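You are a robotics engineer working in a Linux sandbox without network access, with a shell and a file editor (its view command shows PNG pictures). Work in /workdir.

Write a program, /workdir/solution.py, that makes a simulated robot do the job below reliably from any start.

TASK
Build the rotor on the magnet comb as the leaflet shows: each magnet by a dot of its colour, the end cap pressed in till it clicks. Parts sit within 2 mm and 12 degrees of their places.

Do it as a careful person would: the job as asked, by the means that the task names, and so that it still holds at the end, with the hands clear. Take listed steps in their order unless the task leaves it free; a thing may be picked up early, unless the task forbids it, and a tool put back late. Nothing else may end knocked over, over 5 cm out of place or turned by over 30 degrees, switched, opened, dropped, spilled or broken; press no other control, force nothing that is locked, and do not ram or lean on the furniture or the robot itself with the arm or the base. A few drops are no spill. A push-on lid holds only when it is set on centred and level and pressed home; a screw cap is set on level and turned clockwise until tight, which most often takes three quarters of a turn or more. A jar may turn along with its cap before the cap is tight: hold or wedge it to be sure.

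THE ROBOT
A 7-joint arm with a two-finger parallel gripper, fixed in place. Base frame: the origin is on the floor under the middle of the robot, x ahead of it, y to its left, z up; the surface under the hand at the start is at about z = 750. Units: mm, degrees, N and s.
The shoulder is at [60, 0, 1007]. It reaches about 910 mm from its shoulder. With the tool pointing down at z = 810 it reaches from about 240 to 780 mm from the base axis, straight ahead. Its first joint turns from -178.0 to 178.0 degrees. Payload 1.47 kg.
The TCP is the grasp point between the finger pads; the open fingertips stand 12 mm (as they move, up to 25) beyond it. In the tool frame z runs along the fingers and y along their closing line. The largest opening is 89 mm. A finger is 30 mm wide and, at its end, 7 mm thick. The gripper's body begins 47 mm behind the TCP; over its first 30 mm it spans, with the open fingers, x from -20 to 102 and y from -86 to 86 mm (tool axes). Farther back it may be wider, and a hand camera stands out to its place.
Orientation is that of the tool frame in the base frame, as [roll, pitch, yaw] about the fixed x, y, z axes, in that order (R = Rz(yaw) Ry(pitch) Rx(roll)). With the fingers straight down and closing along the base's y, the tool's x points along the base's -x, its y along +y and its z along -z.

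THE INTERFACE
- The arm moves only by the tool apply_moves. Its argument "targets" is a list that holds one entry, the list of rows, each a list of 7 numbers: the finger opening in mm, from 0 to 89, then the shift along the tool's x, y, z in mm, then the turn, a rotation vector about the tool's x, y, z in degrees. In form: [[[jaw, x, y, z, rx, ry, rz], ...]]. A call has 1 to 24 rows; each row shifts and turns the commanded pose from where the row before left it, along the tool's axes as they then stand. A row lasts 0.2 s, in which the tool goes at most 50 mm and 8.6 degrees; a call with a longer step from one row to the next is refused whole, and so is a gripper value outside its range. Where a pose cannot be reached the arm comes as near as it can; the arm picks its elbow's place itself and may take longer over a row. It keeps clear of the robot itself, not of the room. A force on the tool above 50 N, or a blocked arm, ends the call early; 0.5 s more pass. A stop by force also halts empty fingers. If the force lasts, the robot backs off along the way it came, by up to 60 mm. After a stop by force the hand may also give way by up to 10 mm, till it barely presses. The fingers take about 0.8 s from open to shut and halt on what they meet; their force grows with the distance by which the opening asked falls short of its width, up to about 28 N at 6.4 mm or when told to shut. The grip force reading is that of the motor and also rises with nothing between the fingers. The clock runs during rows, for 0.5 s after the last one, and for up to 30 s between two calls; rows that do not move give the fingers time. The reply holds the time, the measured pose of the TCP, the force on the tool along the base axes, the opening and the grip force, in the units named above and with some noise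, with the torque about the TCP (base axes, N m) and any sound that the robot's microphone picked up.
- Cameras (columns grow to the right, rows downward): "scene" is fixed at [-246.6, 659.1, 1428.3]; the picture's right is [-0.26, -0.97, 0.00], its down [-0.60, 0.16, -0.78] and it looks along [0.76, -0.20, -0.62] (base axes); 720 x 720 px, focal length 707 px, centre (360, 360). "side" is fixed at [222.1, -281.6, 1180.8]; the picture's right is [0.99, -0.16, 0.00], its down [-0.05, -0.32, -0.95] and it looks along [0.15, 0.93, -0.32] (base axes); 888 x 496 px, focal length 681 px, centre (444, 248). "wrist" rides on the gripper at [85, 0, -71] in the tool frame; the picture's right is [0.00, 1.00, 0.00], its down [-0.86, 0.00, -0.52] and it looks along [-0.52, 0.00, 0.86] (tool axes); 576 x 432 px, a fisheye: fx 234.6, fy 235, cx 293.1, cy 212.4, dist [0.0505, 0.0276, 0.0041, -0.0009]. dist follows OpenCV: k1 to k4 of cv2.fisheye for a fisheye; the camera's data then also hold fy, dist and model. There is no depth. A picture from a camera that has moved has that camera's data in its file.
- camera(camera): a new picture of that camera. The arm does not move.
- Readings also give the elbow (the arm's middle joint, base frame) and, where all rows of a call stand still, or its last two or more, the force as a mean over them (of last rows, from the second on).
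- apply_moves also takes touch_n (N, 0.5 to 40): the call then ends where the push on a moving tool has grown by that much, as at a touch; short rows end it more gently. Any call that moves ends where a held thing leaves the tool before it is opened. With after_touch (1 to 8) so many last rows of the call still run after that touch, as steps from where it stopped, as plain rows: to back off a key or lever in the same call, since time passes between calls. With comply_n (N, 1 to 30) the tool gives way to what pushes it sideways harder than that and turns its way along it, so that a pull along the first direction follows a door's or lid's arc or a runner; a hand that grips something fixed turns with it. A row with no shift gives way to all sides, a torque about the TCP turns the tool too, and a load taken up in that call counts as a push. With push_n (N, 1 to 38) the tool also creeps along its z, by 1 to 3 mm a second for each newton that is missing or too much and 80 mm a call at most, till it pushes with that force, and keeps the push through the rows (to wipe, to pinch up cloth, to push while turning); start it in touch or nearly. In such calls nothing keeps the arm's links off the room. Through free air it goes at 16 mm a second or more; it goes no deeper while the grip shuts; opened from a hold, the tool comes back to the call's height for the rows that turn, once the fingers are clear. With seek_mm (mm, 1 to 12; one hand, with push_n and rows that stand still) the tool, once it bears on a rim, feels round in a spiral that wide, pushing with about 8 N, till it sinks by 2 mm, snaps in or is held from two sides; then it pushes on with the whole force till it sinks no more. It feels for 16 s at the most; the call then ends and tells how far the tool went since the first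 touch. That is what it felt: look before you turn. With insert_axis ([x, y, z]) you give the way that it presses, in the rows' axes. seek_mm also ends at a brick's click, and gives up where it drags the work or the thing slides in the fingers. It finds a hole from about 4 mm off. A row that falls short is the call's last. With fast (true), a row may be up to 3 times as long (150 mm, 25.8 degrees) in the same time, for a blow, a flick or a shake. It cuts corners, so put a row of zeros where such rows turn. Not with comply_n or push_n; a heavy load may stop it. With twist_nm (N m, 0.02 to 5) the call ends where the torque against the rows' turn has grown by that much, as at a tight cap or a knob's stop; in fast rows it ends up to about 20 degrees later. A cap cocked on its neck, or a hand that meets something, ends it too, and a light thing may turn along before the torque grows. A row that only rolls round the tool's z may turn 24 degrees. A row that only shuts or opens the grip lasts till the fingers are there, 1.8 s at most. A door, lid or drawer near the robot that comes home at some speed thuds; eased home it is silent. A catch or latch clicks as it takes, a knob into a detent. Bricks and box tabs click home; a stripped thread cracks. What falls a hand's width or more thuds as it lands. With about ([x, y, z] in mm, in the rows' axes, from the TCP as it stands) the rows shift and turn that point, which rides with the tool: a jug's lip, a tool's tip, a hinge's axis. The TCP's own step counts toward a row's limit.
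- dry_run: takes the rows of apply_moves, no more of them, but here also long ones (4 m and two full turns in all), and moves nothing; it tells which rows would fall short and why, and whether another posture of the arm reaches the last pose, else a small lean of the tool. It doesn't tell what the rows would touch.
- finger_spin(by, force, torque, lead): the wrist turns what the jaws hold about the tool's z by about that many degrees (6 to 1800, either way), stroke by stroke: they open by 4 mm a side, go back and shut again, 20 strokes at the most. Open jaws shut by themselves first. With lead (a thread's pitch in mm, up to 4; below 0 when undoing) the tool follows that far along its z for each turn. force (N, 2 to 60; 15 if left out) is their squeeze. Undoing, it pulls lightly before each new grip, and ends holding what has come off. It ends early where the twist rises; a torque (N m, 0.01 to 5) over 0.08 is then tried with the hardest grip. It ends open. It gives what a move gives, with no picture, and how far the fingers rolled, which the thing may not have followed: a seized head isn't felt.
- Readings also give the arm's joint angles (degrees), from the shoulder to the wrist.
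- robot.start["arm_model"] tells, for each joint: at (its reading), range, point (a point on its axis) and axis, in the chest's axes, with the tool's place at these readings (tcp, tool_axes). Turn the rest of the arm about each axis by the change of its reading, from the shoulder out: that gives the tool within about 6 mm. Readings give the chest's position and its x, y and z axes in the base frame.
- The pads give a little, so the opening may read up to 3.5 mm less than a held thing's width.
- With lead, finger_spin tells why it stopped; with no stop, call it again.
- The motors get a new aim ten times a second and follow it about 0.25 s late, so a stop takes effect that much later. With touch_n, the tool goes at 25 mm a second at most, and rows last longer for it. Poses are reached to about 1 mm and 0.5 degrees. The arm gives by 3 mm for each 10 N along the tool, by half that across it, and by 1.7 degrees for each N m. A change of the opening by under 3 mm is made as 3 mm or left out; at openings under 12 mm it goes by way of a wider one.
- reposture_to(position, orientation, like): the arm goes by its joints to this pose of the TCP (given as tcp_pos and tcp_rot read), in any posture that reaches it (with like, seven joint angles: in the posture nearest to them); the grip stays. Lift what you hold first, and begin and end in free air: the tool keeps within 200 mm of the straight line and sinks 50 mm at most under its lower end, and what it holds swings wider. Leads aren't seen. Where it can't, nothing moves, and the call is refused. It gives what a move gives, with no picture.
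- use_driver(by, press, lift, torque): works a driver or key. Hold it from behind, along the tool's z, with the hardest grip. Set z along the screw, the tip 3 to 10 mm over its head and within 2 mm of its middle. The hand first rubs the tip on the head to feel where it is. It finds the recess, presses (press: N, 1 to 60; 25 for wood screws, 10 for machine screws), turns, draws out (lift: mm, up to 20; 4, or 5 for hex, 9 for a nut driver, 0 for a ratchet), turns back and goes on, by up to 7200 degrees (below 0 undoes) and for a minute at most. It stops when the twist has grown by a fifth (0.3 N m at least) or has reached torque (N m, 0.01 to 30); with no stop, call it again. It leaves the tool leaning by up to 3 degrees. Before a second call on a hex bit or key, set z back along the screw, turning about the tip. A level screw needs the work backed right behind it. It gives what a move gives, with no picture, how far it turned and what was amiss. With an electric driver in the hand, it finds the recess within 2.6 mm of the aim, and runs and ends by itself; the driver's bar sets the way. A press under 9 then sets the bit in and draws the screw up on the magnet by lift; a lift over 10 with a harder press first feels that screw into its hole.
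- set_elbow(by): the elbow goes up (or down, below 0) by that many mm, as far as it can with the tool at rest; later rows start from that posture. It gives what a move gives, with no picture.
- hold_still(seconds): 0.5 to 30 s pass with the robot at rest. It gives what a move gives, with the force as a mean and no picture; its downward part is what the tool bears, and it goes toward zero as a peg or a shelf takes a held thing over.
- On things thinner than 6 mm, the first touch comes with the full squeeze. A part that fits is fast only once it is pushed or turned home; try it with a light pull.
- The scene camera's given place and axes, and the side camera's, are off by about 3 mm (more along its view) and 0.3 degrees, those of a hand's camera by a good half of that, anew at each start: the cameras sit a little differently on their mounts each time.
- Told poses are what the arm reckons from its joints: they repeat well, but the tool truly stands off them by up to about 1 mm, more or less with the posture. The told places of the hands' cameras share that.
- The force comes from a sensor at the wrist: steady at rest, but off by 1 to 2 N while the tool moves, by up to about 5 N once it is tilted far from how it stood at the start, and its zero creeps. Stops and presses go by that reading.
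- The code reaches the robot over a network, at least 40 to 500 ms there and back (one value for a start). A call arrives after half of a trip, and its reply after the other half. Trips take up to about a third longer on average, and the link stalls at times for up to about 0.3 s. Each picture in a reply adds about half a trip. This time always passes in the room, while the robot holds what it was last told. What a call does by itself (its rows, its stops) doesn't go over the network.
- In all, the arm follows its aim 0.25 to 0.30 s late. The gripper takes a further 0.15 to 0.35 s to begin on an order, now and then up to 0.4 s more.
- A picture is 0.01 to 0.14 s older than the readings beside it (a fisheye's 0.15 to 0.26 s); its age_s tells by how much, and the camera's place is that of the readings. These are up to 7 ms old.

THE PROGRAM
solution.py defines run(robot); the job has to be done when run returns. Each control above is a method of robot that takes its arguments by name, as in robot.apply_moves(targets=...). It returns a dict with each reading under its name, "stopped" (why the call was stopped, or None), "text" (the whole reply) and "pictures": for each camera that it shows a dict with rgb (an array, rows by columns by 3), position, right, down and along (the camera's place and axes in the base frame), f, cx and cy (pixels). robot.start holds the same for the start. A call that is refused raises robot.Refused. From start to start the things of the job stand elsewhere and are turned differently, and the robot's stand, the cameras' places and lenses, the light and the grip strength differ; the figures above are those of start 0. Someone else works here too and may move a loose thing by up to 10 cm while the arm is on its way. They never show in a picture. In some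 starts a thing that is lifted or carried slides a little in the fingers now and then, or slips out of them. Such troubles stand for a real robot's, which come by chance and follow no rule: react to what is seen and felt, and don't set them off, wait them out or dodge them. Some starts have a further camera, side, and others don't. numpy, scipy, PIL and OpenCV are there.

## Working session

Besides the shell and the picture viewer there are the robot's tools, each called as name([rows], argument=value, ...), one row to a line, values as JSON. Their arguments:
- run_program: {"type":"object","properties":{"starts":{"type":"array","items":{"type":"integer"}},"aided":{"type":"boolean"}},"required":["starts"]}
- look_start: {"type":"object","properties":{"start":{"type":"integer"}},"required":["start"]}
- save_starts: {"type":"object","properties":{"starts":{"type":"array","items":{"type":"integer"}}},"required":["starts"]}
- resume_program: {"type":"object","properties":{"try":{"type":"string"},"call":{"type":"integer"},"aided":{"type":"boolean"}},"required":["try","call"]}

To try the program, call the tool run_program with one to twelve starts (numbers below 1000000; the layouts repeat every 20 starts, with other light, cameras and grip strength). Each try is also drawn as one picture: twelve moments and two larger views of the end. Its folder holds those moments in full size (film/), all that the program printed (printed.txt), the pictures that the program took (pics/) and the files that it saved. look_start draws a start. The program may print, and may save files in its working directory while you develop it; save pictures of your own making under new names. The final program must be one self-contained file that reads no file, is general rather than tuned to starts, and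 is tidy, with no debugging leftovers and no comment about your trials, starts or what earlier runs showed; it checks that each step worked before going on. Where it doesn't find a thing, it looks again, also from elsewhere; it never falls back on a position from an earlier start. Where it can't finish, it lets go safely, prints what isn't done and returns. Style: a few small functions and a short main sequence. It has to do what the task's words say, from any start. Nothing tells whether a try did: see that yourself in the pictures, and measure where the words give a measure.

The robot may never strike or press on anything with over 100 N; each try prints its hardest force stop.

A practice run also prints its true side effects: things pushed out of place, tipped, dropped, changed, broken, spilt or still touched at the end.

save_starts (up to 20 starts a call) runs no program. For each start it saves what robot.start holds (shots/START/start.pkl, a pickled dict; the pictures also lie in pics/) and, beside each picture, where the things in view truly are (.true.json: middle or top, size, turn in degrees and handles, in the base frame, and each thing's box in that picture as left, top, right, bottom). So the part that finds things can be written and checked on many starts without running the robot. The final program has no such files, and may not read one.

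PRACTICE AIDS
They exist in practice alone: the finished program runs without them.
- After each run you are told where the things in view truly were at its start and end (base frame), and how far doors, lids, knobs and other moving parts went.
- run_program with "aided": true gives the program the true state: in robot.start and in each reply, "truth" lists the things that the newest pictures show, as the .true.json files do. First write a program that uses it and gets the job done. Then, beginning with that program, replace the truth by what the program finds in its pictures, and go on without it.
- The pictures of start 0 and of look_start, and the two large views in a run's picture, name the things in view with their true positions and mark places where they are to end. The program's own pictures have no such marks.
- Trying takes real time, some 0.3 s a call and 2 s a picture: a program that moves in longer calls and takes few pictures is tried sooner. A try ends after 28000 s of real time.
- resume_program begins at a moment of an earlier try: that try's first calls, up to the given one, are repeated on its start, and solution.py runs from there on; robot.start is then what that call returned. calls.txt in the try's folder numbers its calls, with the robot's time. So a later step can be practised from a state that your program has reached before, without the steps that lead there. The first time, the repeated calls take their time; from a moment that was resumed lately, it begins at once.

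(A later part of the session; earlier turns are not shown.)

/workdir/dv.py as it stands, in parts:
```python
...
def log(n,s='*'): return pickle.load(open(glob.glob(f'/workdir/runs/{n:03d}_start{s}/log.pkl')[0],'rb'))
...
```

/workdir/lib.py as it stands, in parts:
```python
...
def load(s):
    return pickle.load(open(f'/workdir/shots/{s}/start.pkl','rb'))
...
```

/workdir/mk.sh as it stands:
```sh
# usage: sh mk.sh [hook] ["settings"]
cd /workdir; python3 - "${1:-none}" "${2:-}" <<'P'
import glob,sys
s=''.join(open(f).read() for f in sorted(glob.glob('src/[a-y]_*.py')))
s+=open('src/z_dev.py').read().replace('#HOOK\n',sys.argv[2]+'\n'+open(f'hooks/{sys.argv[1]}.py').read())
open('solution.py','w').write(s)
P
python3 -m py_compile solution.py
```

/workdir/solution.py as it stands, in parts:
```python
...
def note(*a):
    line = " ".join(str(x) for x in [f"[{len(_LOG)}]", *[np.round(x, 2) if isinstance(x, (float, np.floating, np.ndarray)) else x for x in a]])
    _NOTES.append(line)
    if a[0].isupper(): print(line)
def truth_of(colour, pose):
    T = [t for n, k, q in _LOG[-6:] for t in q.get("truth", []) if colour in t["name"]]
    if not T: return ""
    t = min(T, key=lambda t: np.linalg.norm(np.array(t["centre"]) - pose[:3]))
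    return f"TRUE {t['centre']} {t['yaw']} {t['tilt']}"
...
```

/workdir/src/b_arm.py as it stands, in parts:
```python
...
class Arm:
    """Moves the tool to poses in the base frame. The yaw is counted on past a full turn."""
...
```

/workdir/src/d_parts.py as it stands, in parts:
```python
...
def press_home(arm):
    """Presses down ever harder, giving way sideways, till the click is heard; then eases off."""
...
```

```bash
cd /workdir; cat src/e_magnets.py; cat dv.py; cat cl.py; ls src old
```

```text
# ---------------------------------------------------------------- a dropped magnet

GRIP_DEPTH, LOW_LEAN = 12.0, 60.0


def open_to_view(station, view, places):
    """Which places lie on the free bench and are not hidden by the comb's top."""
    local = station.local(places)
    sight = places + (view.position[:2] - places) * 50 / (view.position[2] - station.bench - 8)
    return (abs(local[..., 0]) < 300) & (abs(local[..., 1] + 80) < 155) & (distance(sight, station.centre) > RIM)


def doubt(station, colour, pose):
    """What speaks against a fit: a standing magnet cannot float, and the tray's label resembles a lying one."""
    if pose[4] == 90:
        return float(pose[2] - MAGNET[2] / 2 > min(station.ground(pose, 5), station.bench + 12) + 5)
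    centre, angle = station.trays[colour]
    on_label = np.all(abs(turned(pose[:2] - centre, -angle) - LABEL) < [26, 8])
    return 0.11 * (on_label and abs(wrap(pose[3] - angle, 180)) < 25)


def strays_round(arm, station, colour, around, least):
    """Takes three looks, the first from plumb above a place; gives the poses of loose magnets, the nearest first."""
    arm.rise(station.travel)
    views = [arm.look_down_on(around + turned(shift, station.angle), station.travel + 20, station.angle - 90, 60.0)
             for shift in ((0, 0), (-60, 50), (60, 50))]
    return strays_in(views, station, colour, around, least)


def strays_in(views, station, colour, around, least):
    places = around + grid(150, 1.0)
    allowed = [open_to_view(station, view, places) for view in views]
    fits = [fit_lying(views, colour, pose) for pose in spot_lying(views, colour, places, allowed, station.bench)]
    ends = [end for pose, shown in fits if shown > least for end in face_points(pose, np.array([[-14, 0], [14, 0]]))]
    tops = spot_standing(views, colour, places, allowed[0] & (distance(places, station.centre) > RIM + 3), station.bench)
    fits += [fit_standing(views, colour, top) for top in tops if all(distance(top, end) > 6 for end in ends)]
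    for pose, shown in fits:
        note("stray", pose, shown, truth_of(colour, pose))
    poses = [pose for pose, shown in fits if shown - doubt(station, colour, pose) > least]
    return sorted(poses, key=lambda pose: distance(pose, around))


def find_stray(arm, station, colour):
    """Searches outward from the last pick till a look from right above confirms a magnet; gives its pose."""
    places = sorted(station.place(lattice((-160, -160), (160, 20), 160)), key=lambda p: distance(p, station.last_pick))
    for least, around in itertools.product((0.2, 0.14), [station.last_pick, *places]):
        seen = strays_round(arm, station, colour, around, least)
        for guess in seen:
            close = seen if distance(guess, around) < 20 else strays_round(arm, station, colour, guess[:2], least)
            if close and distance(close[0], guess) < 20:
                station.strays, station.last_pick = close[1:], close[0][:2]
                return close[0]
    raise Unfinished(f"a {colour} magnet is not found")


def pinch(station, pose, yaw, shift):
    """A grasp from above on a lying magnet: merit, the fingertips' middle, yaw and opening."""
    face = face_points(pose, lattice((-16, -4), (16, 4), 2)) + [0, 0, MAGNET[1] / 2]
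    along, across = (turned(face[:, :2] - pose[:2], -yaw) - [shift, 0]).T
    held, near = abs(along) < FINGER_HALF, abs(along) < FINGER_HALF + 2
    if held.mean() < 0.2:
        return None
    low, high = across[held].min(), across[held].max()
    middle = pose[:2] + turned([shift, (low + high) / 2], yaw)
    jaw = 2 * abs(across[near] - (low + high) / 2).max() + 5
    top = min(face[held & (abs(across - side) < 1.5), 2].max() for side in (low, high))
    path = lattice((-FINGER_HALF, (high - low) / 2), (FINGER_HALF, jaw / 2 + 7), 2)
    path = middle + turned(np.concatenate([path, -path]), yaw)
    depths = top - station.ground(path, np.array([-2.0, 0.3, 1.0, 2.5])[:, None, None]).max(-1)
    hand = hand_points(jaw)
    room = station.clearance(at(middle, top - 4 + FINGERTIP) + attitude(yaw).apply(hand[hand[:, 2] < 0]))
    skew = abs(wrap(yaw - pose[3], 180))
    merit = np.clip(depths, -1, 2.5) @ [4, 4, 2, 1] + min(room, 6) - min(skew, 110 - skew) / 10 + 3 * held.mean()
    return merit - 100 * (not within_reach(at(middle, top + FINGERTIP), yaw, 0.0)), at(middle, top), yaw, jaw


def low_grasp(station, centre, yaw):
    """The TCP when a finger's corner grips a lying magnet's end, its foot from the TCP, and the TCP when it stands."""
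    leaning = attitude(yaw, LOW_LEAN)
    grip = at(centre + 9 * heading(yaw), station.bench) - leaning.apply([-FINGER_HALF, 0, FINGERTIP])
    foot = leaning.inv().apply(at(centre - 16 * heading(yaw), station.bench + 2) - grip)
    return grip, at(centre, station.bench) - attitude(yaw, LOW_LEAN - 90).apply(foot)


def room_to_stand_up(station, centre, yaw):
    """How clear the hand keeps; it has to lean across the arm."""
    grip, stand = low_grasp(station, centre, yaw)
    if not 55 < abs(wrap(Arm.roll(centre, yaw))) < 100 or not within_reach(grip, yaw, LOW_LEAN):
        return -np.inf
    hand = hand_points(18)
    return station.clearance(np.concatenate([grip + attitude(yaw, LOW_LEAN).apply(hand),
                                             stand + attitude(yaw, LOW_LEAN - 90).apply(hand)]))


def grip_on_ground(arm, position):
    """Goes down till the fingers touch, and shuts them just above that."""
    if not arm.descend(position + [0, 0, 15]):
        arm.move(arm.position + [0, 0, 3])
    if arm.work_down(position - [0, 0, 4], position[2] + 3, 3):
        arm.move(arm.position + [0, 0, 0.6])
        arm.grip()
    note("Ground", arm.reading["tcp_pos"][2] - position[2], arm.reading["opening"])


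def choose_pinch(station, pose, tried):
    """The best grasp from above, and rather not one that has failed."""
    def merit(grasp):
        alike = [distance(grasp[1], top) < 8 and abs(wrap(grasp[2] - yaw, 180)) < 25 for top, yaw in tried]
        return grasp[0] - 6 * sum(alike)

    grasps = [pinch(station, pose, station.angle + turn, shift) for turn in range(0, 360, 5) for shift in np.arange(-24, 25, 1.5)]
    note("merit", max(merit(grasp) for grasp in grasps if grasp))
    return max(filter(None, grasps), key=merit)[1:]


def lift_out(arm, station, pose, tried):
    """Lays a magnet where there is room to stand it up."""
    choices = [(place, bearing(place - SHOULDER) - 180 + turn)
               for place in free_places(station) if distance(place, pose) > 30 for turn in (80, -80, 65, -65)]
    place, along = max(choices, key=lambda choice: min(room_to_stand_up(station, *choice), 22))
    top, yaw, jaw = choose_pinch(station, pose, tried)
    note("Pinch", wrap(yaw - pose[3]), top[:2] - pose[:2], jaw, station.local(place), wrap(along - station.angle))
    arm.go(at(top[:2], station.travel), arm.nearest_yaw(top, yaw), 0.0, jaw)
    grip_on_ground(arm, top + [0, 0, FINGERTIP - 4])
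    arm.lift(station.travel)
    if not arm.holds_something():
        tried.append((top, yaw))
        if station.strays:
            station.last_pick = station.strays[len(tried) % len(station.strays)][:2]
        return
    turn = arm.nearest_yaw(place, along - (pose[3] - yaw) * (arm.reading["opening"] > 10), 180)
    set_down(arm, station, place + turned(top[:2] - pose[:2], turn - yaw), turn)


def stand_up(arm, station, centre, yaw):
    """Takes a lying magnet by one end with the hand leaning far over, and turns it upright on the bench."""
    grip, stand = low_grasp(station, centre, yaw)
    arm.go(at(grip[:2], BENCH + 200), arm.nearest_yaw(grip, yaw), 0.0, 18.0)
    arm.straighten()
    arm.go(at(grip[:2], station.travel), lean=LOW_LEAN)
    grip_on_ground(arm, grip)
    arm.lift(station.bench + 65)
    if arm.holds_something():
        arm.go(at(stand[:2], station.bench + 65), lean=LOW_LEAN - 90)
        arm.feel(stand - [0, 0, 6], 1.5, step=1.5)
        note("Stood", arm.position[2] - stand[2], arm.force(), arm.reading["joint angles"])
        arm.set_jaw(30.0)
    arm.rise(station.travel, step=20)
    arm.go(arm.position, lean=0.0)


def recover_magnet(arm, station, colour):
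    """Finds a magnet that is neither in its tray nor in the comb and gets it upright; gives its top and bearing."""
    station.emptied.add(colour)
    note_loose_parts(arm, station)
    tried = []
    for _ in range(16):
        pose = find_stray(arm, station, colour)
        if pose[4] == 90:
            return pose[:3] + [0, 0, MAGNET[2] / 2], pose[3] + 90
        yaw = max((pose[3], pose[3] + 180), key=lambda yaw: room_to_stand_up(station, pose[:2], yaw))
        note("room", room_to_stand_up(station, pose[:2], yaw))
        on_bench = station.ground(face_points(pose, lattice((-16, 0), (16, 0), 8)), 5).max() == station.bench
        if on_bench and pose[2] < station.bench + 8 and room_to_stand_up(station, pose[:2], yaw) > 8:
            stand_up(arm, station, pose[:2], yaw)
        else:
            lift_out(arm, station, pose, tried)
    raise Unfinished(f"a dropped {colour} magnet cannot be stood up")


# ---------------------------------------------------------------- the magnets

def take_magnet(arm, station, top, angle):
    """Picks up a standing magnet by its faces; gives its foot from the TCP, or None if it is not held so.

    Where something stands in the fingers' way, their sides take it by its edges and set it on the free bench."""
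    station.last_pick = top[:2]
    for turn, shift in ((0, 0), (90, 11), (90, -11)):
        grip = top + at(shift * heading(angle + turn), FINGERTIP - GRIP_DEPTH)
        arm.rise(station.travel)
        arm.go(at(grip[:2], station.travel), arm.nearest_yaw(top, angle + turn, 180), 0.0, 18.0)
        if arm.descend(grip):
            arm.grip()
            break
        note("Blocked", turn, shift, arm.position[2] - grip[2])
    foot = arm.rotation.inv().apply(top - [0, 0, MAGNET[2]] - arm.measured()[0]) * [1, 0, 1]
    arm.lift(station.travel)
    if arm.holds(MAGNET[1]):
        return foot
    if arm.holds_something():
        set_down(arm, station)
    return None


def insert_magnet(arm, station, foot, slot):
    """Lowers the held magnet inside the ring and into its slot; tells whether it was let go there."""
    yaw = arm.nearest_yaw(station.centre, slot + 90, 180)
    base = at(station.centre + SLOT_CIRCLE * heading(slot), station.bench) - attitude(yaw).apply(foot)
    inside_ring = base[:2] - heading(slot)
    arm.go(at(inside_ring, station.travel), yaw)
    if arm.holds(MAGNET[1]):
        arm.feel(at(inside_ring, base[2] + COMB_TOP + 3), 4, step=3)
    inserted = arm.holds(MAGNET[1]) and lower_in(arm, base, COMB_TOP - 12, MAGNET[1], 4)
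    if inserted:
        arm.set_jaw(14.0)
    elif arm.holds(MAGNET[1]):
        set_down(arm, station)
    arm.rise(station.travel)
    return inserted


def magnets_in_tray(arm, station, colour):
    """The tops and bearings of the magnets that stand in their sockets, upright or leaning."""
    centre, angle = station.trays[colour]
    view, sockets, height = look_at_tray(arm, station, centre, angle), station.sockets(colour), station.bench + MAGNET_TOP
    leaning = sockets[:, None] + np.linspace(-4, 4, 5)[:, None] * heading(angle + 90)
    shown = magnet_tops(view, colour, leaning, angle, height).max(1)
    note("in tray", shown)
    return [(at(socket, height), angle) for socket in sockets[shown > 0.15]]


def mount_magnets(arm, station, colour):
    slots = station.slot_bearings(colour)
    for _ in range(20):
        empty = slots[~slots_filled(look_at_comb(arm, station), station.centre, slots, colour, station.bench)]
        if len(empty) == 0:
            station.mounted.add(colour)
            return
        magnets = magnets_in_tray(arm, station, colour) or [recover_magnet(arm, station, colour)]
        for (top, angle), slot in zip(magnets, empty):
            foot = take_magnet(arm, station, top, angle)
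            if foot is None or not insert_magnet(arm, station, foot, slot):
                break
    raise Unfinished(f"not all {colour} magnets are in")
import pickle,glob,sys
_src=''.join(open(f).read() for f in sorted(glob.glob('/workdir/src/[a-y]_*.py')))
exec(_src)
from lib import save,tile
np.set_printoptions(suppress=True,linewidth=170)
def note(*a): pass
def truth_of(*a): pass
def station(q):
    s=Station(np.zeros(2),0);s.__dict__.update(q['station']);return s
def log(n,s='*'): return pickle.load(open(glob.glob(f'/workdir/runs/{n:03d}_start{s}/log.pkl')[0],'rb'))
def view(L,i,cal=True):
    q=L[i][2];c,p=list(q['pictures'].items())[0];p={**p,'rgb':cv2.imdecode(p['rgb'],1)}
    return View(p,q['mount']) if c=='wrist' and cal else View(p)
def pics(L,by=None): return [i for i,(n,k,q) in enumerate(L) if q['pictures'] and (by is None or by in q['by'])]
def crop(v,box=(160,320,213,373),size=400,label='',gamma=.7):
    im=v.rgb[box[0]:box[1],box[2]:box[3]];im=cv2.resize((255*(im/255.)**gamma).astype(np.uint8),(size,size*(box[1]-box[0])//(box[3]-box[2])),interpolation=cv2.INTER_CUBIC)
    cv2.putText(im,str(label),(3,16),0,.55,(255,255,0),2);return im
def true(q,name): return [t for t in q.get('truth',[]) if name in t['name']]
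def reading(L,i):
    while 'tcp_pos' not in L[i][2]: i-=1
    return L[i][2]
def inhand(L,i):
    r=reading(L,i);R=Rotation.from_euler('xyz',r['tcp_rot'],degrees=True);p=np.array(r['tcp_pos'])
    T=L[i][2].get('truth',[])
    if not T: return None
    t=min(T,key=lambda t:np.linalg.norm(np.array(t['centre'])-p-R.apply([0,0,25])))
    return t['name'][:6],R.inv().apply(np.array(t['centre'])-p).round(1).tolist(),t['tilt'],round(wrap(t['yaw']-r['tcp_rot'][2],180)),r['opening']
from dv import *
L=log(int(sys.argv[1]),int(sys.argv[2]))
for i in eval(sys.argv[3]):
    n,k,q=L[i]
    if n=='camera': continue
    print(i,'/'.join(q['by'][-3:-1]),len(k.get('targets',[[]])[0]),k.get('touch_n',''),q['tcp_pos'],q['tcp_rot'][2],q['wrist_force'],q['opening'],np.round(q['joint angles']).astype(int).tolist(),(q['stopped'] or '')[11:50])
old:
src1
src2
src3

src:
a_vision.py
b_arm.py
c_station.py
d_parts.py
e_magnets.py
f_run.py
z_dev.py
```

```bash
cd /workdir; cat hooks/parts.py; cat > fin.py <<'P'
"""Builds the final single file from src/ without the practice notes."""
import glob, re, ast
s = ''.join(open(f).read() for f in sorted(glob.glob('/workdir/src/[a-y]_*.py')))
s = s.replace('''    for pose, shown in fits:
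        note("stray", pose, shown, truth_of(colour, pose))
''', '')
s = ''.join(l for l in s.splitlines(True) if not re.match(r'\s*note\(', l))
assert 'note(' not in s and 'truth' not in s
ast.parse(s)
open('/workdir/solution.py', 'w').write(s)
print(len(s.splitlines()), 'lines; long:', [i + 1 for i, l in enumerate(s.splitlines()) if len(l) > 120])
P
python3 fin.py; python3 -m pyflakes solution.py 2>&1 | head
```

```text
_carry = carry_to_comb
_DROP = {"ring": DROPS["ring"], "cap": DROPS["cap"], "rng": None}
def carry_to_comb(arm, station, foot, yaw):
    if _DROP["rng"] is None: _DROP["rng"] = np.random.default_rng(int(abs(arm.robot.start["tcp_pos"][0] * 10 + arm.robot.start["tcp_pos"][2] * 1000)) + SEED)
    rng = _DROP["rng"]; name = "ring" if arm.reading["opening"] > 40 else "cap"
    if _DROP[name] > 0:
        _DROP[name] -= 1
        goal = at(station.centre, station.travel); whole = np.linalg.norm(goal - arm.position)
        far = rng.uniform(3, FAR) if FAR > 0 else max(whole - rng.uniform(8, -FAR), 3); way = (goal - arm.position) / whole
        step = rng.uniform(8, 14); turn = (yaw - arm.yaw) / whole
        arm.move(arm.position + way * max(far - 2 * step, 1), arm.yaw + turn * max(far - 2 * step, 1))
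        arm.move(arm.position + way * min(4 * step, 2 * far, whole - far + 2 * step), arm.yaw + turn * min(4 * step, 2 * far), jaw=arm.reading["opening"] + 6, step=step)
        arm.set_jaw(0.0)
        q = arm.robot.camera(camera="scene")
        note("DROPPED", name, whole - far, [(station.local(np.array(t["centre"][:2])).round().tolist(), t["centre"][2], t["tilt"]) for t in q["truth"] if name in t["name"]])
    return _carry(arm, station, foot, yaw)
def mount_magnets(arm, station, colour):
    station.mounted.add(colour)
1155 lines; long: [202, 297, 505, 716, 929, 1002, 1101]
python3.13: No module named pyflakes
```

run_program(starts=[120,141,162])

```text
start 120: the program ran to its end; ended at 471 s after 256 calls; force stops 0; side effects: none; picture: runs/019_start120/film.png
truly, at the start (base frame, mm): steel rotor ring middle [318.0, 694.0, 769.0], turned -74.0 degrees; red magnet blank middle [230.0, 587.0, 772.0], turned -45.0 degrees; red magnet blank middle [250.0, 567.0, 772.0], turned -45.0 degrees; red magnet blank middle [270.0, 547.0, 772.0], turned -45.0 degrees; red magnet blank middle [290.0, 528.0, 772.0], turned -45.0 degrees; red magnet blank middle [271.0, 608.0, 772.0], turned -45.0 degrees; red magnet blank middle [291.0, 588.0, 772.0], turned -45.0 degrees; red magnet blank middle [311.0, 569.0, 772.0], turned -45.0 degrees; blue magnet blank middle [471.0, 347.0, 772.0], turned -45.0 degrees; blue magnet blank middle [491.0, 327.0, 772.0], turned -45.0 degrees; blue magnet blank middle [510.0, 307.0, 772.0], turned -45.0 degrees; blue magnet blank middle [530.0, 287.0, 772.0], turned -45.0 degrees; blue magnet blank middle [512.0, 368.0, 772.0], turned -45.0 degrees; blue magnet blank middle [532.0, 348.0, 772.0],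 turned -45.0 degrees; blue magnet blank middle [551.0, 328.0, 772.0], turned -45.0 degrees; spoked end cap middle [628.0, 401.0, 761.0], turned 132.0 degrees
truly, at the end (base frame, mm): steel rotor ring middle [459.0, 516.0, 793.0], turned -109.0 degrees; red magnet blank middle [482.0, 525.0, 790.0], turned -71.0 degrees; red magnet blank middle [467.0, 539.0, 790.0], turned -25.0 degrees; red magnet blank middle [447.0, 537.0, 790.0], turned 30.0 degrees; red magnet blank middle [435.0, 519.0, 790.0], turned -97.0 degrees; red magnet blank middle [443.0, 499.0, 790.0], turned -45.0 degrees; red magnet blank middle [462.0, 492.0, 790.0], turned 6.0 degrees; red magnet blank middle [480.0, 503.0, 790.0], turned 58.0 degrees; blue magnet blank middle [476.0, 534.0, 790.0], turned -44.0 degrees; blue magnet blank middle [457.0, 540.0, 790.0], turned 7.0 degrees; blue magnet blank middle [439.0, 530.0, 790.0], turned 58.0 degrees; blue magnet blank middle [437.0, 508.0, 790.0], turned -70.0 degrees; blue magnet blank middle [451.0, 494.0, 790.0], turned -20.0 degrees; blue magnet blank middle [472.0, 496.0, 790.0], turned -148.0 degrees; blue magnet blank middle [483.0, 514.0, 790.0], turned -100.0 degrees; spoked end cap middle [459.0, 516.0, 818.0], turned -164.0 degrees
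The rotor is built.

start 141: the program ran to its end; ended at 537 s after 259 calls; force stops 1, the hardest at 97 N; side effects: none; picture: runs/019_start141/film.png
truly, at the start (base frame, mm): steel rotor ring middle [385.0, 539.0, 769.0], turned -108.0 degrees; red magnet blank middle [266.0, 481.0, 772.0], turned -45.0 degrees; red magnet blank middle [285.0, 461.0, 772.0], turned -45.0 degrees; red magnet blank middle [305.0, 441.0, 772.0], turned -45.0 degrees; red magnet blank middle [325.0, 422.0, 772.0], turned -45.0 degrees; red magnet blank middle [307.0, 502.0, 772.0], turned -45.0 degrees; red magnet blank middle [326.0, 482.0, 772.0], turned -45.0 degrees; red magnet blank middle [346.0, 463.0, 772.0], turned -45.0 degrees; blue magnet blank middle [506.0, 241.0, 772.0], turned -45.0 degrees; blue magnet blank middle [526.0, 221.0, 772.0], turned -45.0 degrees; blue magnet blank middle [546.0, 201.0, 772.0], turned -45.0 degrees; blue magnet blank middle [566.0, 181.0, 772.0], turned -45.0 degrees; blue magnet blank middle [547.0, 262.0, 772.0], turned -45.0 degrees; blue magnet blank middle [567.0, 242.0, 772.0], turned -45.0 degrees; blue magnet blank middle [587.0, 222.0, 772.0], turned -45.0 degrees; spoked end cap middle [712.0, 274.0, 761.0], turned 65.0 degrees
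truly, at the end (base frame, mm): steel rotor ring middle [495.0, 410.0, 793.0], turned -122.0 degrees; red magnet blank middle [517.0, 418.0, 790.0], turned -72.0 degrees; red magnet blank middle [503.0, 433.0, 790.0], turned -18.0 degrees; red magnet blank middle [482.0, 431.0, 790.0], turned 33.0 degrees; red magnet blank middle [471.0, 413.0, 790.0], turned -97.0 degrees; red magnet blank middle [478.0, 394.0, 790.0], turned -43.0 degrees; red magnet blank middle [497.0, 387.0, 790.0], turned 6.0 degrees; red magnet blank middle [515.0, 398.0, 790.0], turned 59.0 degrees; blue magnet blank middle [511.0, 427.0, 790.0], turned -46.0 degrees; blue magnet blank middle [492.0, 434.0, 790.0], turned 8.0 degrees; blue magnet blank middle [474.0, 423.0, 790.0], turned 61.0 degrees; blue magnet blank middle [472.0, 402.0, 790.0], turned -75.0 degrees; blue magnet blank middle [487.0, 388.0, 790.0], turned -19.0 degrees; blue magnet blank middle [508.0, 390.0, 790.0], turned -151.0 degrees; blue magnet blank middle [519.0, 407.0, 790.0], turned -96.0 degrees; spoked end cap middle [495.0, 410.0, 818.0], turned -106.0 degrees
The rotor is built.

start 162: the program ran to its end; ended at 959 s after 519 calls; force stops 0; side effects: none; picture: runs/019_start162/film.png
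truly, at the start (base frame, mm): steel rotor ring middle [380.0, 336.0, 769.0], turned -87.0 degrees; red magnet blank middle [230.0, 516.0, 772.0], turned -45.0 degrees; red magnet blank middle [250.0, 496.0, 772.0], turned -45.0 degrees; red magnet blank middle [270.0, 477.0, 772.0], turned -45.0 degrees; red magnet blank middle [290.0, 457.0, 772.0], turned -45.0 degrees; red magnet blank middle [271.0, 538.0, 772.0], turned -45.0 degrees; red magnet blank middle [291.0, 518.0, 772.0], turned -45.0 degrees; red magnet blank middle [311.0, 498.0, 772.0], turned -45.0 degrees; blue magnet blank middle [471.0, 276.0, 772.0], turned -45.0 degrees; blue magnet blank middle [491.0, 256.0, 772.0], turned -45.0 degrees; blue magnet blank middle [510.0, 236.0, 772.0], turned -45.0 degrees; blue magnet blank middle [530.0, 217.0, 772.0], turned -45.0 degrees; blue magnet blank middle [512.0, 297.0, 772.0], turned -45.0 degrees; blue magnet blank middle [532.0, 277.0, 772.0], turned -45.0 degrees; blue magnet blank middle [551.0, 258.0, 772.0], turned -45.0 degrees; spoked end cap middle [591.0, 310.0, 761.0], turned -70.0 degrees
truly, at the end (base frame, mm): 
Stopped, as the cap is not found. Not done: the end cap.
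```

```bash
cd /workdir/runs/019_start141; ls; ls pics | wc -l; head -5 calls.txt | cut -c1-400; grep -n -i -B4 -A4 "force\b\|stopped" calls.txt | grep -v "^--" | cut -c1-260 | head -40
```

```text
calls.txt
film
film.png
pics
printed.txt
solution.py
58
1 6.0 s apply_moves
2 6.4 s camera
3 9.3 s apply_moves
4 10.6 s apply_moves
5 14.1 s apply_moves
```

View /workdir/runs/019_start162/film.png

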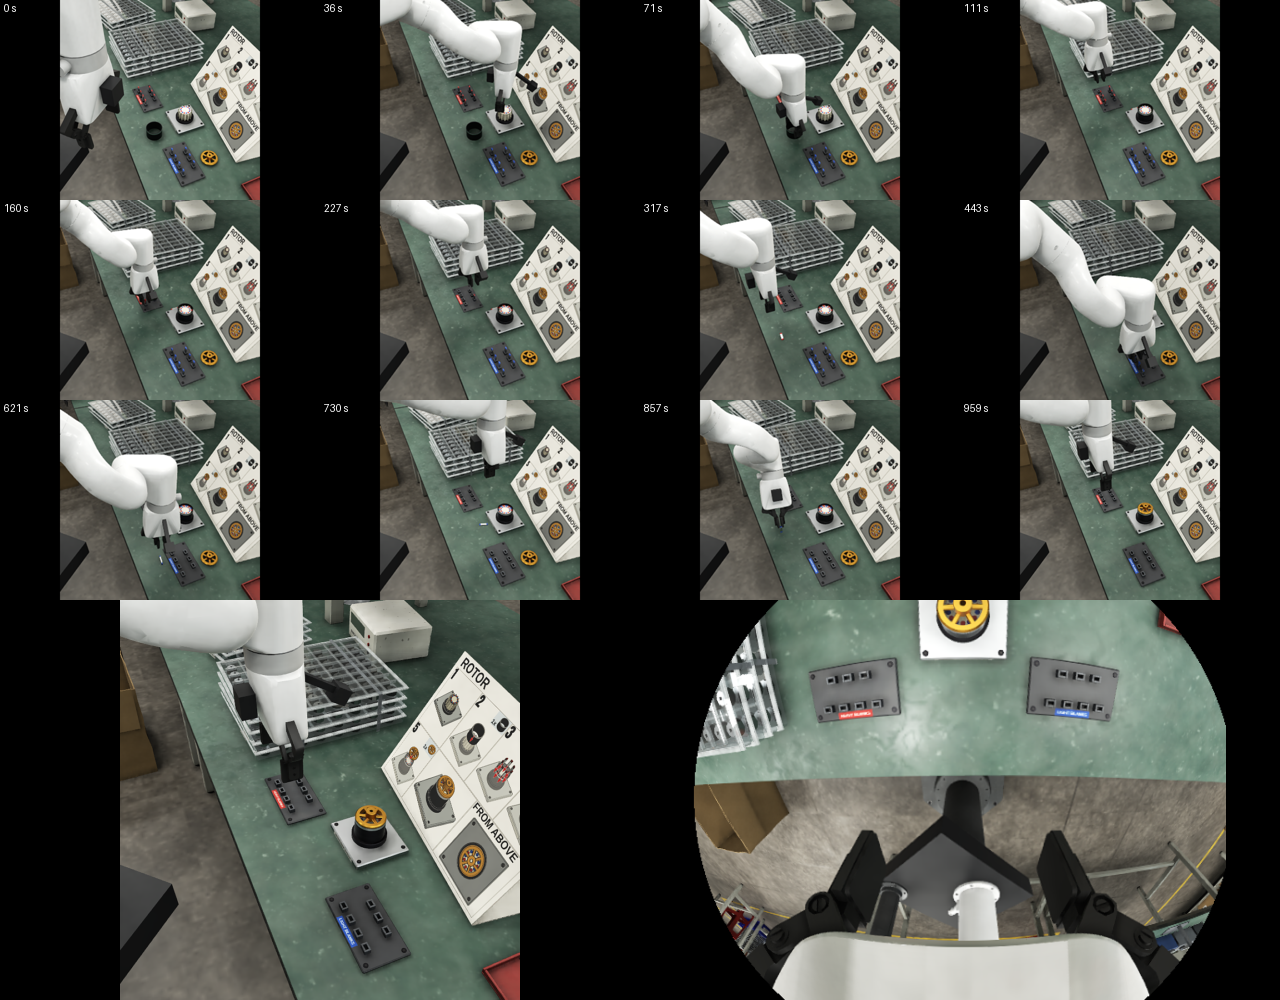

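```bash
cd /workdir/runs; tail -32 019_start162/calls.txt | tr '\n' ';'; ls 019_start162/pics | tail -16 | tr '\n' ' '; echo; awk '{printf "%s:%s%s ", $1,$2,($4=="apply_moves"?"":substr($4,1,3))} NF>4{printf "[%s] ", $0}' 019_start141/calls.txt; ls 019_start141/film 019_start141/pics | tr '\n' ' '
```

```text
488 908.9 s camera;489 912.6 s apply_moves;490 914.5 s apply_moves;491 916.2 s apply_moves;492 918.3 s apply_moves;493 921.7 s apply_moves;494 923.4 s apply_moves;495 925.2 s apply_moves;496 926.9 s apply_moves;497 928.6 s apply_moves;498 930.4 s apply_moves;499 932.1 s apply_moves;500 933.8 s apply_moves;501 935.6 s apply_moves;502 937.3 s apply_moves;503 939.5 s apply_moves;504 940.6 s apply_moves;505 941.7 s apply_moves;506 943.6 s apply_moves;507 943.8 s camera;508 945.6 s apply_moves;509 945.9 s camera;510 948.0 s apply_moves;511 948.2 s camera;512 951.0 s apply_moves;513 951.2 s camera;514 953.3 s apply_moves;515 953.5 s camera;516 956.1 s apply_moves;517 956.3 s camera;518 957.6 s apply_moves;519 958.8 s apply_moves;539_wrist.json 539_wrist.png 543_wrist.json 543_wrist.png 562_wrist.json 562_wrist.png 564_wrist.json 564_wrist.png 566_wrist.json 566_wrist.png 569_wrist.json 569_wrist.png 571_wrist.json 571_wrist.png 573_wrist.json 573_wrist.png 
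1:6.0 2:6.4cam 3:9.3 4:10.6 5:14.1 6:15.4 7:16.8 8:19.1 9:19.4cam 10:21.3 11:21.6cam 12:25.6 13:25.9cam 14:27.6 15:28.0cam 16:31.9 17:32.2cam 18:33.8 19:34.1cam 20:40.0 21:43.8 22:44.1cam 23:45.8 24:46.1cam 25:51.3 26:51.7cam 27:55.5 28:55.9cam 29:59.2 30:59.5cam 31:63.7 32:64.1cam 33:66.5 34:66.9cam 35:69.1 36:70.5 37:73.5 38:73.8cam 39:77.4 40:79.5 41:81.5 42:83.5 43:84.8 44:90.4 45:92.1 46:93.6 47:95.1 48:95.5cam 49:97.0 50:97.3cam 51:101.3 52:101.6cam 53:103.7 54:105.0 55:108.0 56:110.9 57:113.0 58:114.7 59:117.2 60:119.3 61:120.7 62:123.0 63:124.9 64:126.4 65:128.8 66:130.2 67:133.1 68:135.8 69:137.9 70:139.6 71:141.7 72:143.8 73:145.1 74:147.5 75:149.2 76:150.5 77:152.6 78:153.9 79:156.8 80:159.1 81:161.3 82:163.0 83:166.3 84:168.4 85:169.7 86:172.0 87:173.7 88:175.1 89:178.4 90:179.8 91:182.7 92:186.4 93:188.5 94:190.2 95:192.8 96:194.8 97:196.2 98:198.7 99:200.2 100:201.6 101:204.1 102:205.4 103:208.3 104:212.0 105:214.1 106:215.8 107:217.9 108:220.1 109:221.4 110:223.7 111:225.4 112:226.7 113:228.8 114:230.1 115:233.1 116:236.4 117:238.6 118:240.3 119:242.8 120:244.9 121:246.2 122:248.5 123:250.2 124:251.5 125:254.0 126:255.3 127:258.4 128:262.1 129:264.2 130:265.9 131:269.9 132:272.0 133:273.3 134:275.6 135:277.4 136:278.7 137:280.3 138:280.6cam 139:282.1 140:282.5cam 141:286.6 142:286.9cam 143:288.4 144:289.8 145:292.7 146:295.2 147:297.3 148:299.0 149:301.2 150:303.3 151:304.6 152:306.9 153:308.7 154:310.0 155:312.1 156:313.5 157:316.6 158:320.1 159:322.2 160:323.9 161:326.4 162:328.5 163:329.8 164:332.3 165:334.0 166:335.4 167:337.9 168:339.2 169:342.1 170:345.9 171:348.0 172:349.7 173:353.6 174:355.7 175:357.1 176:359.6 177:361.3 178:362.6 179:366.0 180:367.3 181:370.2 182:373.7 183:375.8 184:377.5 185:379.8 186:381.9 187:383.3 188:385.6 189:387.3 190:388.6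 191:390.6 192:391.9 193:395.0 194:398.9 195:401.0 196:402.8 197:404.8 198:407.1 199:408.5 200:411.0 201:412.7 202:414.0 203:416.1 204:417.4 205:420.5 206:424.2 207:426.4 208:428.1 209:432.0 210:434.1 211:435.4 212:437.7 213:439.4 214:440.8 215:444.0 216:445.4 217:448.3 218:452.0 219:454.1 220:455.8 221:458.3 222:460.4 223:461.8 224:464.3 225:466.0 226:467.3 227:469.0 228:469.3cam 229:474.6 230:474.9cam 231:477.6 232:478.0cam 233:483.6 234:485.1 235:488.0 236:488.4cam 237:492.1 238:494.2 239:496.2 240:501.9 241:503.4 242:506.7 243:508.6 244:510.6 245:512.5 246:514.4 247:516.3 248:518.2 249:520.1 250:522.0 251:523.6 252:525.6 253:527.5 254:528.8 255:530.1 256:532.1 257:532.5cam 258:534.0 259:536.4 019_start141/film: 00_0s.png 01_26s.png 02_51s.png 03_80s.png 04_101s.png 05_130s.png 06_175s.png 07_224s.png 08_279s.png 09_348s.png 10_432s.png 11_537s.png  019_start141/pics: 000_scene.json 000_scene.png 000_side.json 000_side.png 000_wrist.json 000_wrist.png 003_wrist.json 003_wrist.png 011_wrist.json 011_wrist.png 014_wrist.json 014_wrist.png 017_wrist.json 017_wrist.png 019_wrist.json 019_wrist.png 022_wrist.json 022_wrist.png 024_wrist.json 024_wrist.png 028_wrist.json 028_wrist.png 031_wrist.json 031_wrist.png 034_wrist.json 034_wrist.png 036_wrist.json 036_wrist.png 039_wrist.json 039_wrist.png 041_wrist.json 041_wrist.png 044_wrist.json 044_wrist.png 049_wrist.json 049_wrist.png 062_wrist.json 062_wrist.png 065_wrist.json 065_wrist.png 068_wrist.json 068_wrist.png 171_wrist.json 171_wrist.png 173_wrist.json 173_wrist.png 175_wrist.json 175_wrist.png 270_wrist.json 270_wrist.png 272_wrist.json 272_wrist.png 274_wrist.json 274_wrist.png 279_wrist.json 279_wrist.png 301_wrist.json 301_wrist.png 
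```

View /workdir/runs/019_start141/film.png

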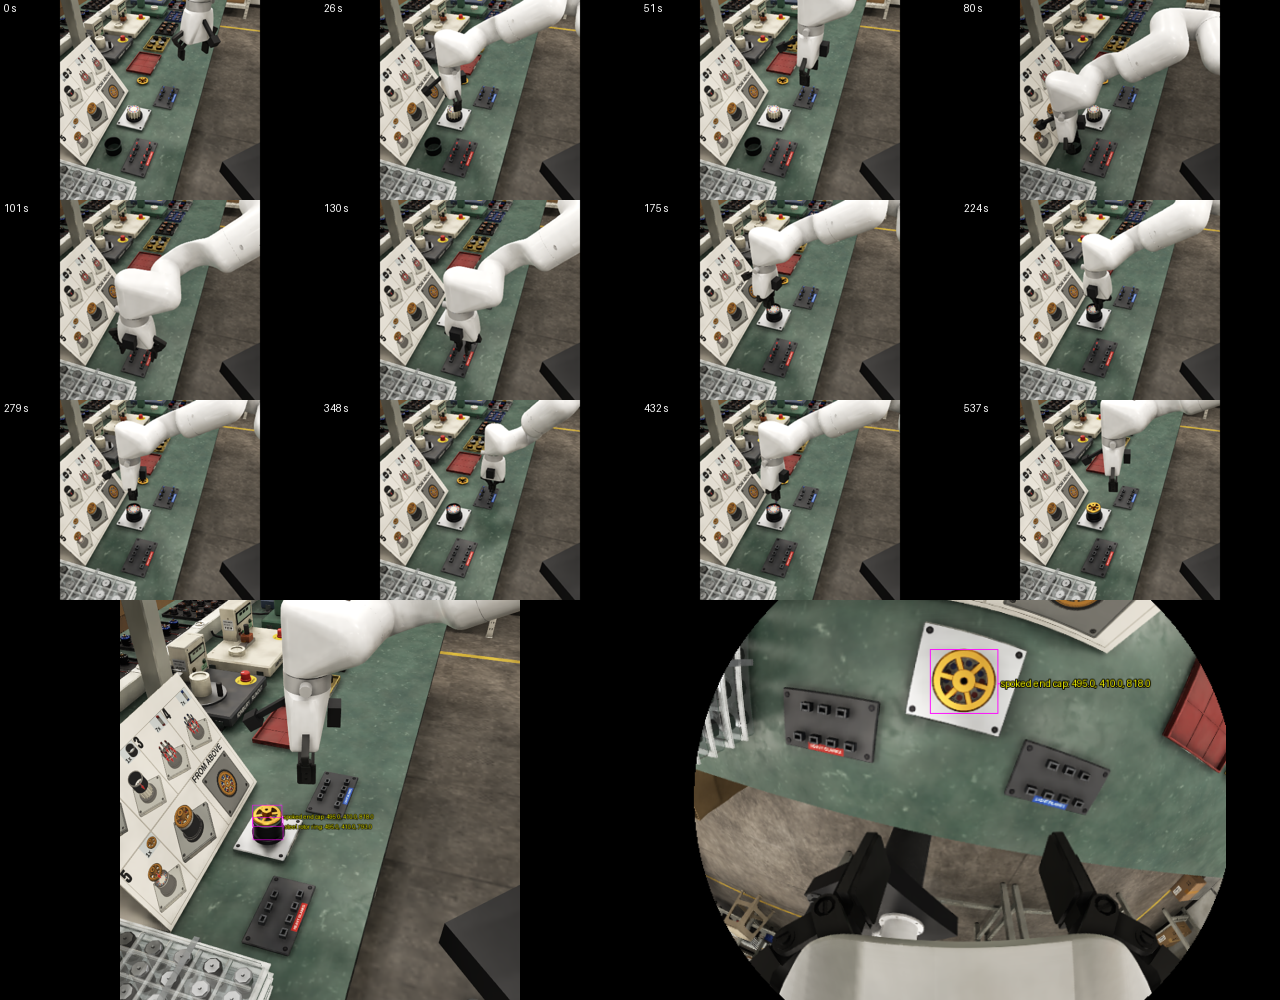

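```bash
cd /workdir; cat > /tmp/a.py <<'P'
import cv2,numpy as np
from lib import save,tile
ims=[]
for r,n in (('019_start162','539'),('019_start162','543'),('019_start162','562'),('019_start141','301')):
    im=cv2.imread(f'/workdir/runs/{r}/pics/{n}_wrist.png')
    ims.append(cv2.resize(im[0:260,163:423],(520,520),interpolation=cv2.INTER_CUBIC))
cv2.imwrite('/workdir/v/a.png',np.vstack([np.hstack(ims[:2]),np.hstack(ims[2:])]))
P
PYTHONPATH=/workdir python3 /tmp/a.py; ls hooks; cat > hooks/press.py <<'P'
def run(robot):
    arm = Arm(robot); arm.jaw = 0.0
    _send = arm.send
    def send(rows, **o):
        r = _send(rows, **o); q = arm.reading
        print(np.round(np.sum(rows, 0)[1:4], 2), q["tcp_pos"], q["wrist_force"], q.get("mean force"), q["opening"], q.get("heard"), q["stopped"])
        return r
    arm.send = send
    print(robot.start["tcp_pos"], robot.start["wrist_force"], robot.start["stopped"])
    press_home(arm)
P
sh mk.sh press
```

```text
drop.py
none.py
parts.pyTraceback (most recent call last):
  File "/tmp/a.py", line 1, in <module>
    import cv2,numpy as np
ModuleNotFoundError: No module named 'cv2'
```

View /workdir/v/a.png

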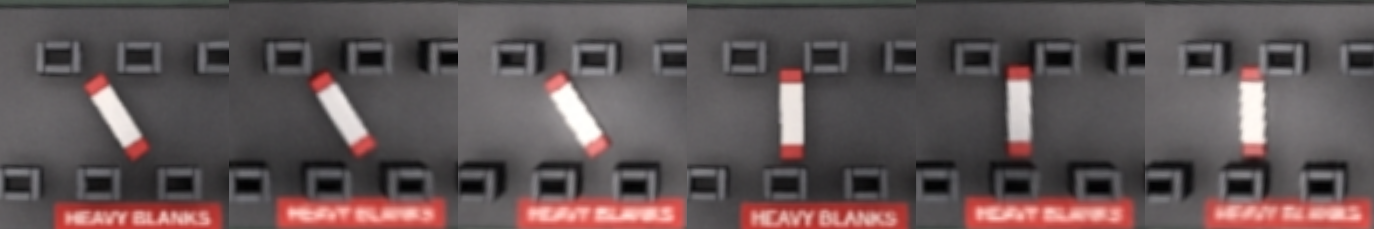

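resume_program(try="019_start141", call=242, aided=true)

```text
start 141: the program ran to its end; ended at 530 s after 12 calls; force stops 0; side effects: rotor cap is still touched; picture: runs/020_start141/film.png
truly, at the start (base frame, mm): steel rotor ring middle [385.0, 539.0, 769.0], turned -108.0 degrees; red magnet blank middle [266.0, 481.0, 772.0], turned -45.0 degrees; red magnet blank middle [285.0, 461.0, 772.0], turned -45.0 degrees; red magnet blank middle [305.0, 441.0, 772.0], turned -45.0 degrees; red magnet blank middle [325.0, 422.0, 772.0], turned -45.0 degrees; red magnet blank middle [307.0, 502.0, 772.0], turned -45.0 degrees; red magnet blank middle [326.0, 482.0, 772.0], turned -45.0 degrees; red magnet blank middle [346.0, 463.0, 772.0], turned -45.0 degrees; blue magnet blank middle [506.0, 241.0, 772.0], turned -45.0 degrees; blue magnet blank middle [526.0, 221.0, 772.0], turned -45.0 degrees; blue magnet blank middle [546.0, 201.0, 772.0], turned -45.0 degrees; blue magnet blank middle [566.0, 181.0, 772.0], turned -45.0 degrees; blue magnet blank middle [547.0, 262.0, 772.0], turned -45.0 degrees; blue magnet blank middle [567.0, 242.0, 772.0], turned -45.0 degrees; blue magnet blank middle [587.0, 222.0, 772.0], turned -45.0 degrees; spoked end cap middle [712.0, 274.0, 761.0], turned 65.0 degrees
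truly, at the end (base frame, mm): steel rotor ring middle [495.0, 410.0, 794.0], turned -122.0 degrees; red magnet blank middle [518.0, 418.0, 790.0], turned -70.0 degrees; red magnet blank middle [503.0, 433.0, 790.0], turned -17.0 degrees; red magnet blank middle [482.0, 431.0, 790.0], turned 32.0 degrees; red magnet blank middle [471.0, 413.0, 790.0], turned -97.0 degrees; red magnet blank middle [478.0, 394.0, 790.0], turned -43.0 degrees; red magnet blank middle [497.0, 387.0, 790.0], turned 6.0 degrees; red magnet blank middle [515.0, 398.0, 790.0], turned 59.0 degrees; blue magnet blank middle [512.0, 427.0, 790.0], turned -44.0 degrees; blue magnet blank middle [492.0, 434.0, 790.0], turned 8.0 degrees; blue magnet blank middle [474.0, 423.0, 790.0], turned 59.0 degrees; blue magnet blank middle [472.0, 402.0, 790.0], turned -70.0 degrees; blue magnet blank middle [487.0, 388.0, 790.0], turned -19.0 degrees; blue magnet blank middle [508.0, 390.0, 790.0], turned -151.0 degrees; blue magnet blank middle [519.0, 407.0, 790.0], turned -95.0 degrees; spoked end cap middle [494.0, 410.0, 819.0], turned -106.0 degrees
[495.8, 411.1, 849.2] [0.0, 0.2, -0.3] stopped in row 12: the force on the tool changed by as much as was asked; the commanded pose now lies on the row's line, as far along as the tool got
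[ 0.02 -0.    3.42] [495.6, 410.8, 848.4] [-2.6, -2.1, 3.9] [-2.56, -2.06, 3.81] 19.6 None None
[-0.47 -0.17  3.42] [495.4, 410.5, 847.4] [-3.9, -3.1, 7.6] [-3.94, -3.17, 7.8] 19.6 None None
[-0.71 -0.26  3.42] [495.4, 410.5, 847.4] [-5.8, -4.7, 12.6] [-5.9, -4.76, 12.65] 19.6 None None
[-1.07 -0.4   3.42] [495.3, 410.5, 847.2] [-5.2, -4.6, 16.0] [-5.19, -4.68, 16.14] 19.6 None None
[-1.   -0.31  3.42] [495.2, 410.4, 847.0] [-6.8, -5.6, 22.0] [-6.8, -5.56, 21.85] 19.6 None None
[-1.24 -0.45  3.42] [495.0, 410.3, 847.0] [-6.4, -6.1, 25.7] [-6.48, -6.12, 25.66] 19.6 None None
[-1.29 -0.37  3.42] [494.9, 410.2, 846.8] [-7.0, -6.4, 29.2] [-7.06, -6.37, 29.26] 19.6 None None
[-1.36 -0.43  3.42] [494.8, 410.0, 846.5] [-6.7, -5.3, 32.0] [-6.65, -5.24, 32.16] 19.6 None None
[-1.19 -0.46  3.42] [494.6, 409.7, 846.0] [-6.8, -6.3, 36.0] [-6.36, -5.74, 35.84] 19.6 None None
[10] HEARD snap
[-1.23 -0.38  3.42] [494.2, 409.1, 843.1] [-0.8, -0.3, 6.3] [-0.81, -0.2, 6.16] 19.6 snap None
[-0.08 -0.1  -2.34] [494.1, 408.9, 843.2] [0.0, 0.5, 3.2] [0.04, 0.48, 3.2] 19.6 None None
[ 0.07 -0.04 -1.22] [493.9, 408.7, 843.3] [1.3, 2.4, 2.2] [1.29, 2.25, 2.13] 19.6 None None
real 28
```

```bash
cd /workdir; sed -i '/from lib/d' /tmp/a.py; python3 /tmp/a.py; cat > hooks/text.py <<'P'
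def run(robot):
    print(robot.start["text"])
P
sh mk.sh text
```

```text
(no output)
```

View /workdir/v/a.png

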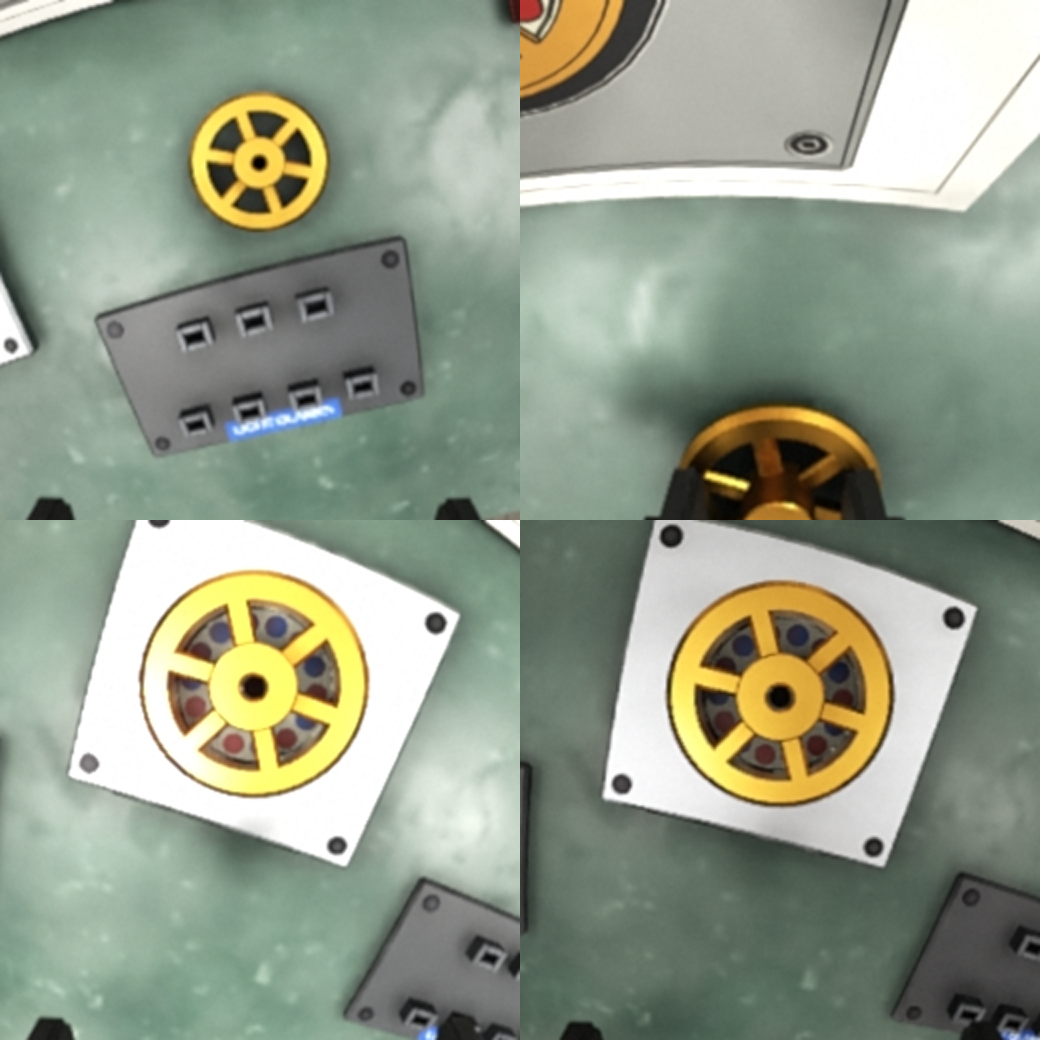

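resume_program(try="019_start141", call=251)

```text
start 141: the program ran to its end; ended at 524 s after 0 calls; force stops 1, the hardest at 97 N; side effects: rotor cap is still touched; picture: runs/021_start141/film.png
truly, at the start (base frame, mm): steel rotor ring middle [385.0, 539.0, 769.0], turned -108.0 degrees; red magnet blank middle [266.0, 481.0, 772.0], turned -45.0 degrees; red magnet blank middle [285.0, 461.0, 772.0], turned -45.0 degrees; red magnet blank middle [305.0, 441.0, 772.0], turned -45.0 degrees; red magnet blank middle [325.0, 422.0, 772.0], turned -45.0 degrees; red magnet blank middle [307.0, 502.0, 772.0], turned -45.0 degrees; red magnet blank middle [326.0, 482.0, 772.0], turned -45.0 degrees; red magnet blank middle [346.0, 463.0, 772.0], turned -45.0 degrees; blue magnet blank middle [506.0, 241.0, 772.0], turned -45.0 degrees; blue magnet blank middle [526.0, 221.0, 772.0], turned -45.0 degrees; blue magnet blank middle [546.0, 201.0, 772.0], turned -45.0 degrees; blue magnet blank middle [566.0, 181.0, 772.0], turned -45.0 degrees; blue magnet blank middle [547.0, 262.0, 772.0], turned -45.0 degrees; blue magnet blank middle [567.0, 242.0, 772.0], turned -45.0 degrees; blue magnet blank middle [587.0, 222.0, 772.0], turned -45.0 degrees; spoked end cap middle [712.0, 274.0, 761.0], turned 65.0 degrees
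truly, at the end (base frame, mm): steel rotor ring middle [495.0, 410.0, 794.0], turned -125.0 degrees; spoked end cap middle [495.0, 410.0, 818.0], turned -109.0 degrees; leaflet middle [582.0, 578.0, 883.0], turned -42.0 degrees; hold tray middle [859.0, 195.0, 757.0], turned -45.0 degrees
time_s: 523.6
tcp_pos: [493.5, 408.0, 843.0]
tcp_rot: [179.9, -1.5, 59.9]
wrist_force: [-1.9, -1.9, 2.2]
mean force: [-9.14, -8.3, 49.07]
wrist_torque: [-0.27, 0.22, -0.02]
opening: 19.6
gripper_force: 22.3
joint angles: [58.4, 31.7, -18.2, 96.7, 12.5, 52.1, -24.6]
elbow: [177.0, 159.0, 1230.0]
joints allow a turn about the tool's z of: [220.0, -190.0]
chest position: [0.0, -0.1, 1007.0]
chest axes: [[1.0, 0.0, 0.0], [0.0, 1.0, 0.0], [0.0, 0.0, 1.0]]
heard: snap
stops so far: 1, the hardest at 97 N
stopped in row 4: the force on the tool passed its limit at 97 N (the readings are from after the stop); the commanded pose is now the measured one
real 0
```

```bash
cd /workdir; cat > pr.py <<'P'
from dv import *
import os
for f in sorted(glob.glob('runs/0*_start*/log.pkl')):
    n=int(f[5:8])
    if n<int(sys.argv[1]): continue
    L=pickle.load(open(f,'rb'))
    I=[i for i,(a,k,q) in enumerate(L) if 'press_home' in q['by']]
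    if not I or 'station' not in L[I[0]][2]: continue
    b=L[I[0]][2]['station']['bench']
    j=[i for i in I if L[i][2].get('heard')]
    if not j: print(f,'no snap');continue
    j=j[0];q=L[j][2];p=L[j-1][2]
    print(f[5:16],'lean',round(abs(q['tcp_rot'][1])),'grip',p['gripper_force'],'z',[round(L[i][2]['tcp_pos'][2]-b,1) for i in range(I[0]-1,j+1)],'F',[round(L[i][2]['wrist_force'][2]) for i in range(max(I[0],j-3),j+1)],'side',round(np.hypot(*p['wrist_force'][:2])),(q['stopped'] or '')[:70])
P
python3 pr.py 0 | cut -c1-200
```

```text
Traceback (most recent call last):
  File "/workdir/pr.py", line 7, in <module>
    I=[i for i,(a,k,q) in enumerate(L) if 'press_home' in q['by']]
               ^^^^^^^
ValueError: not enough values to unpack (expected 3, got 2)
```

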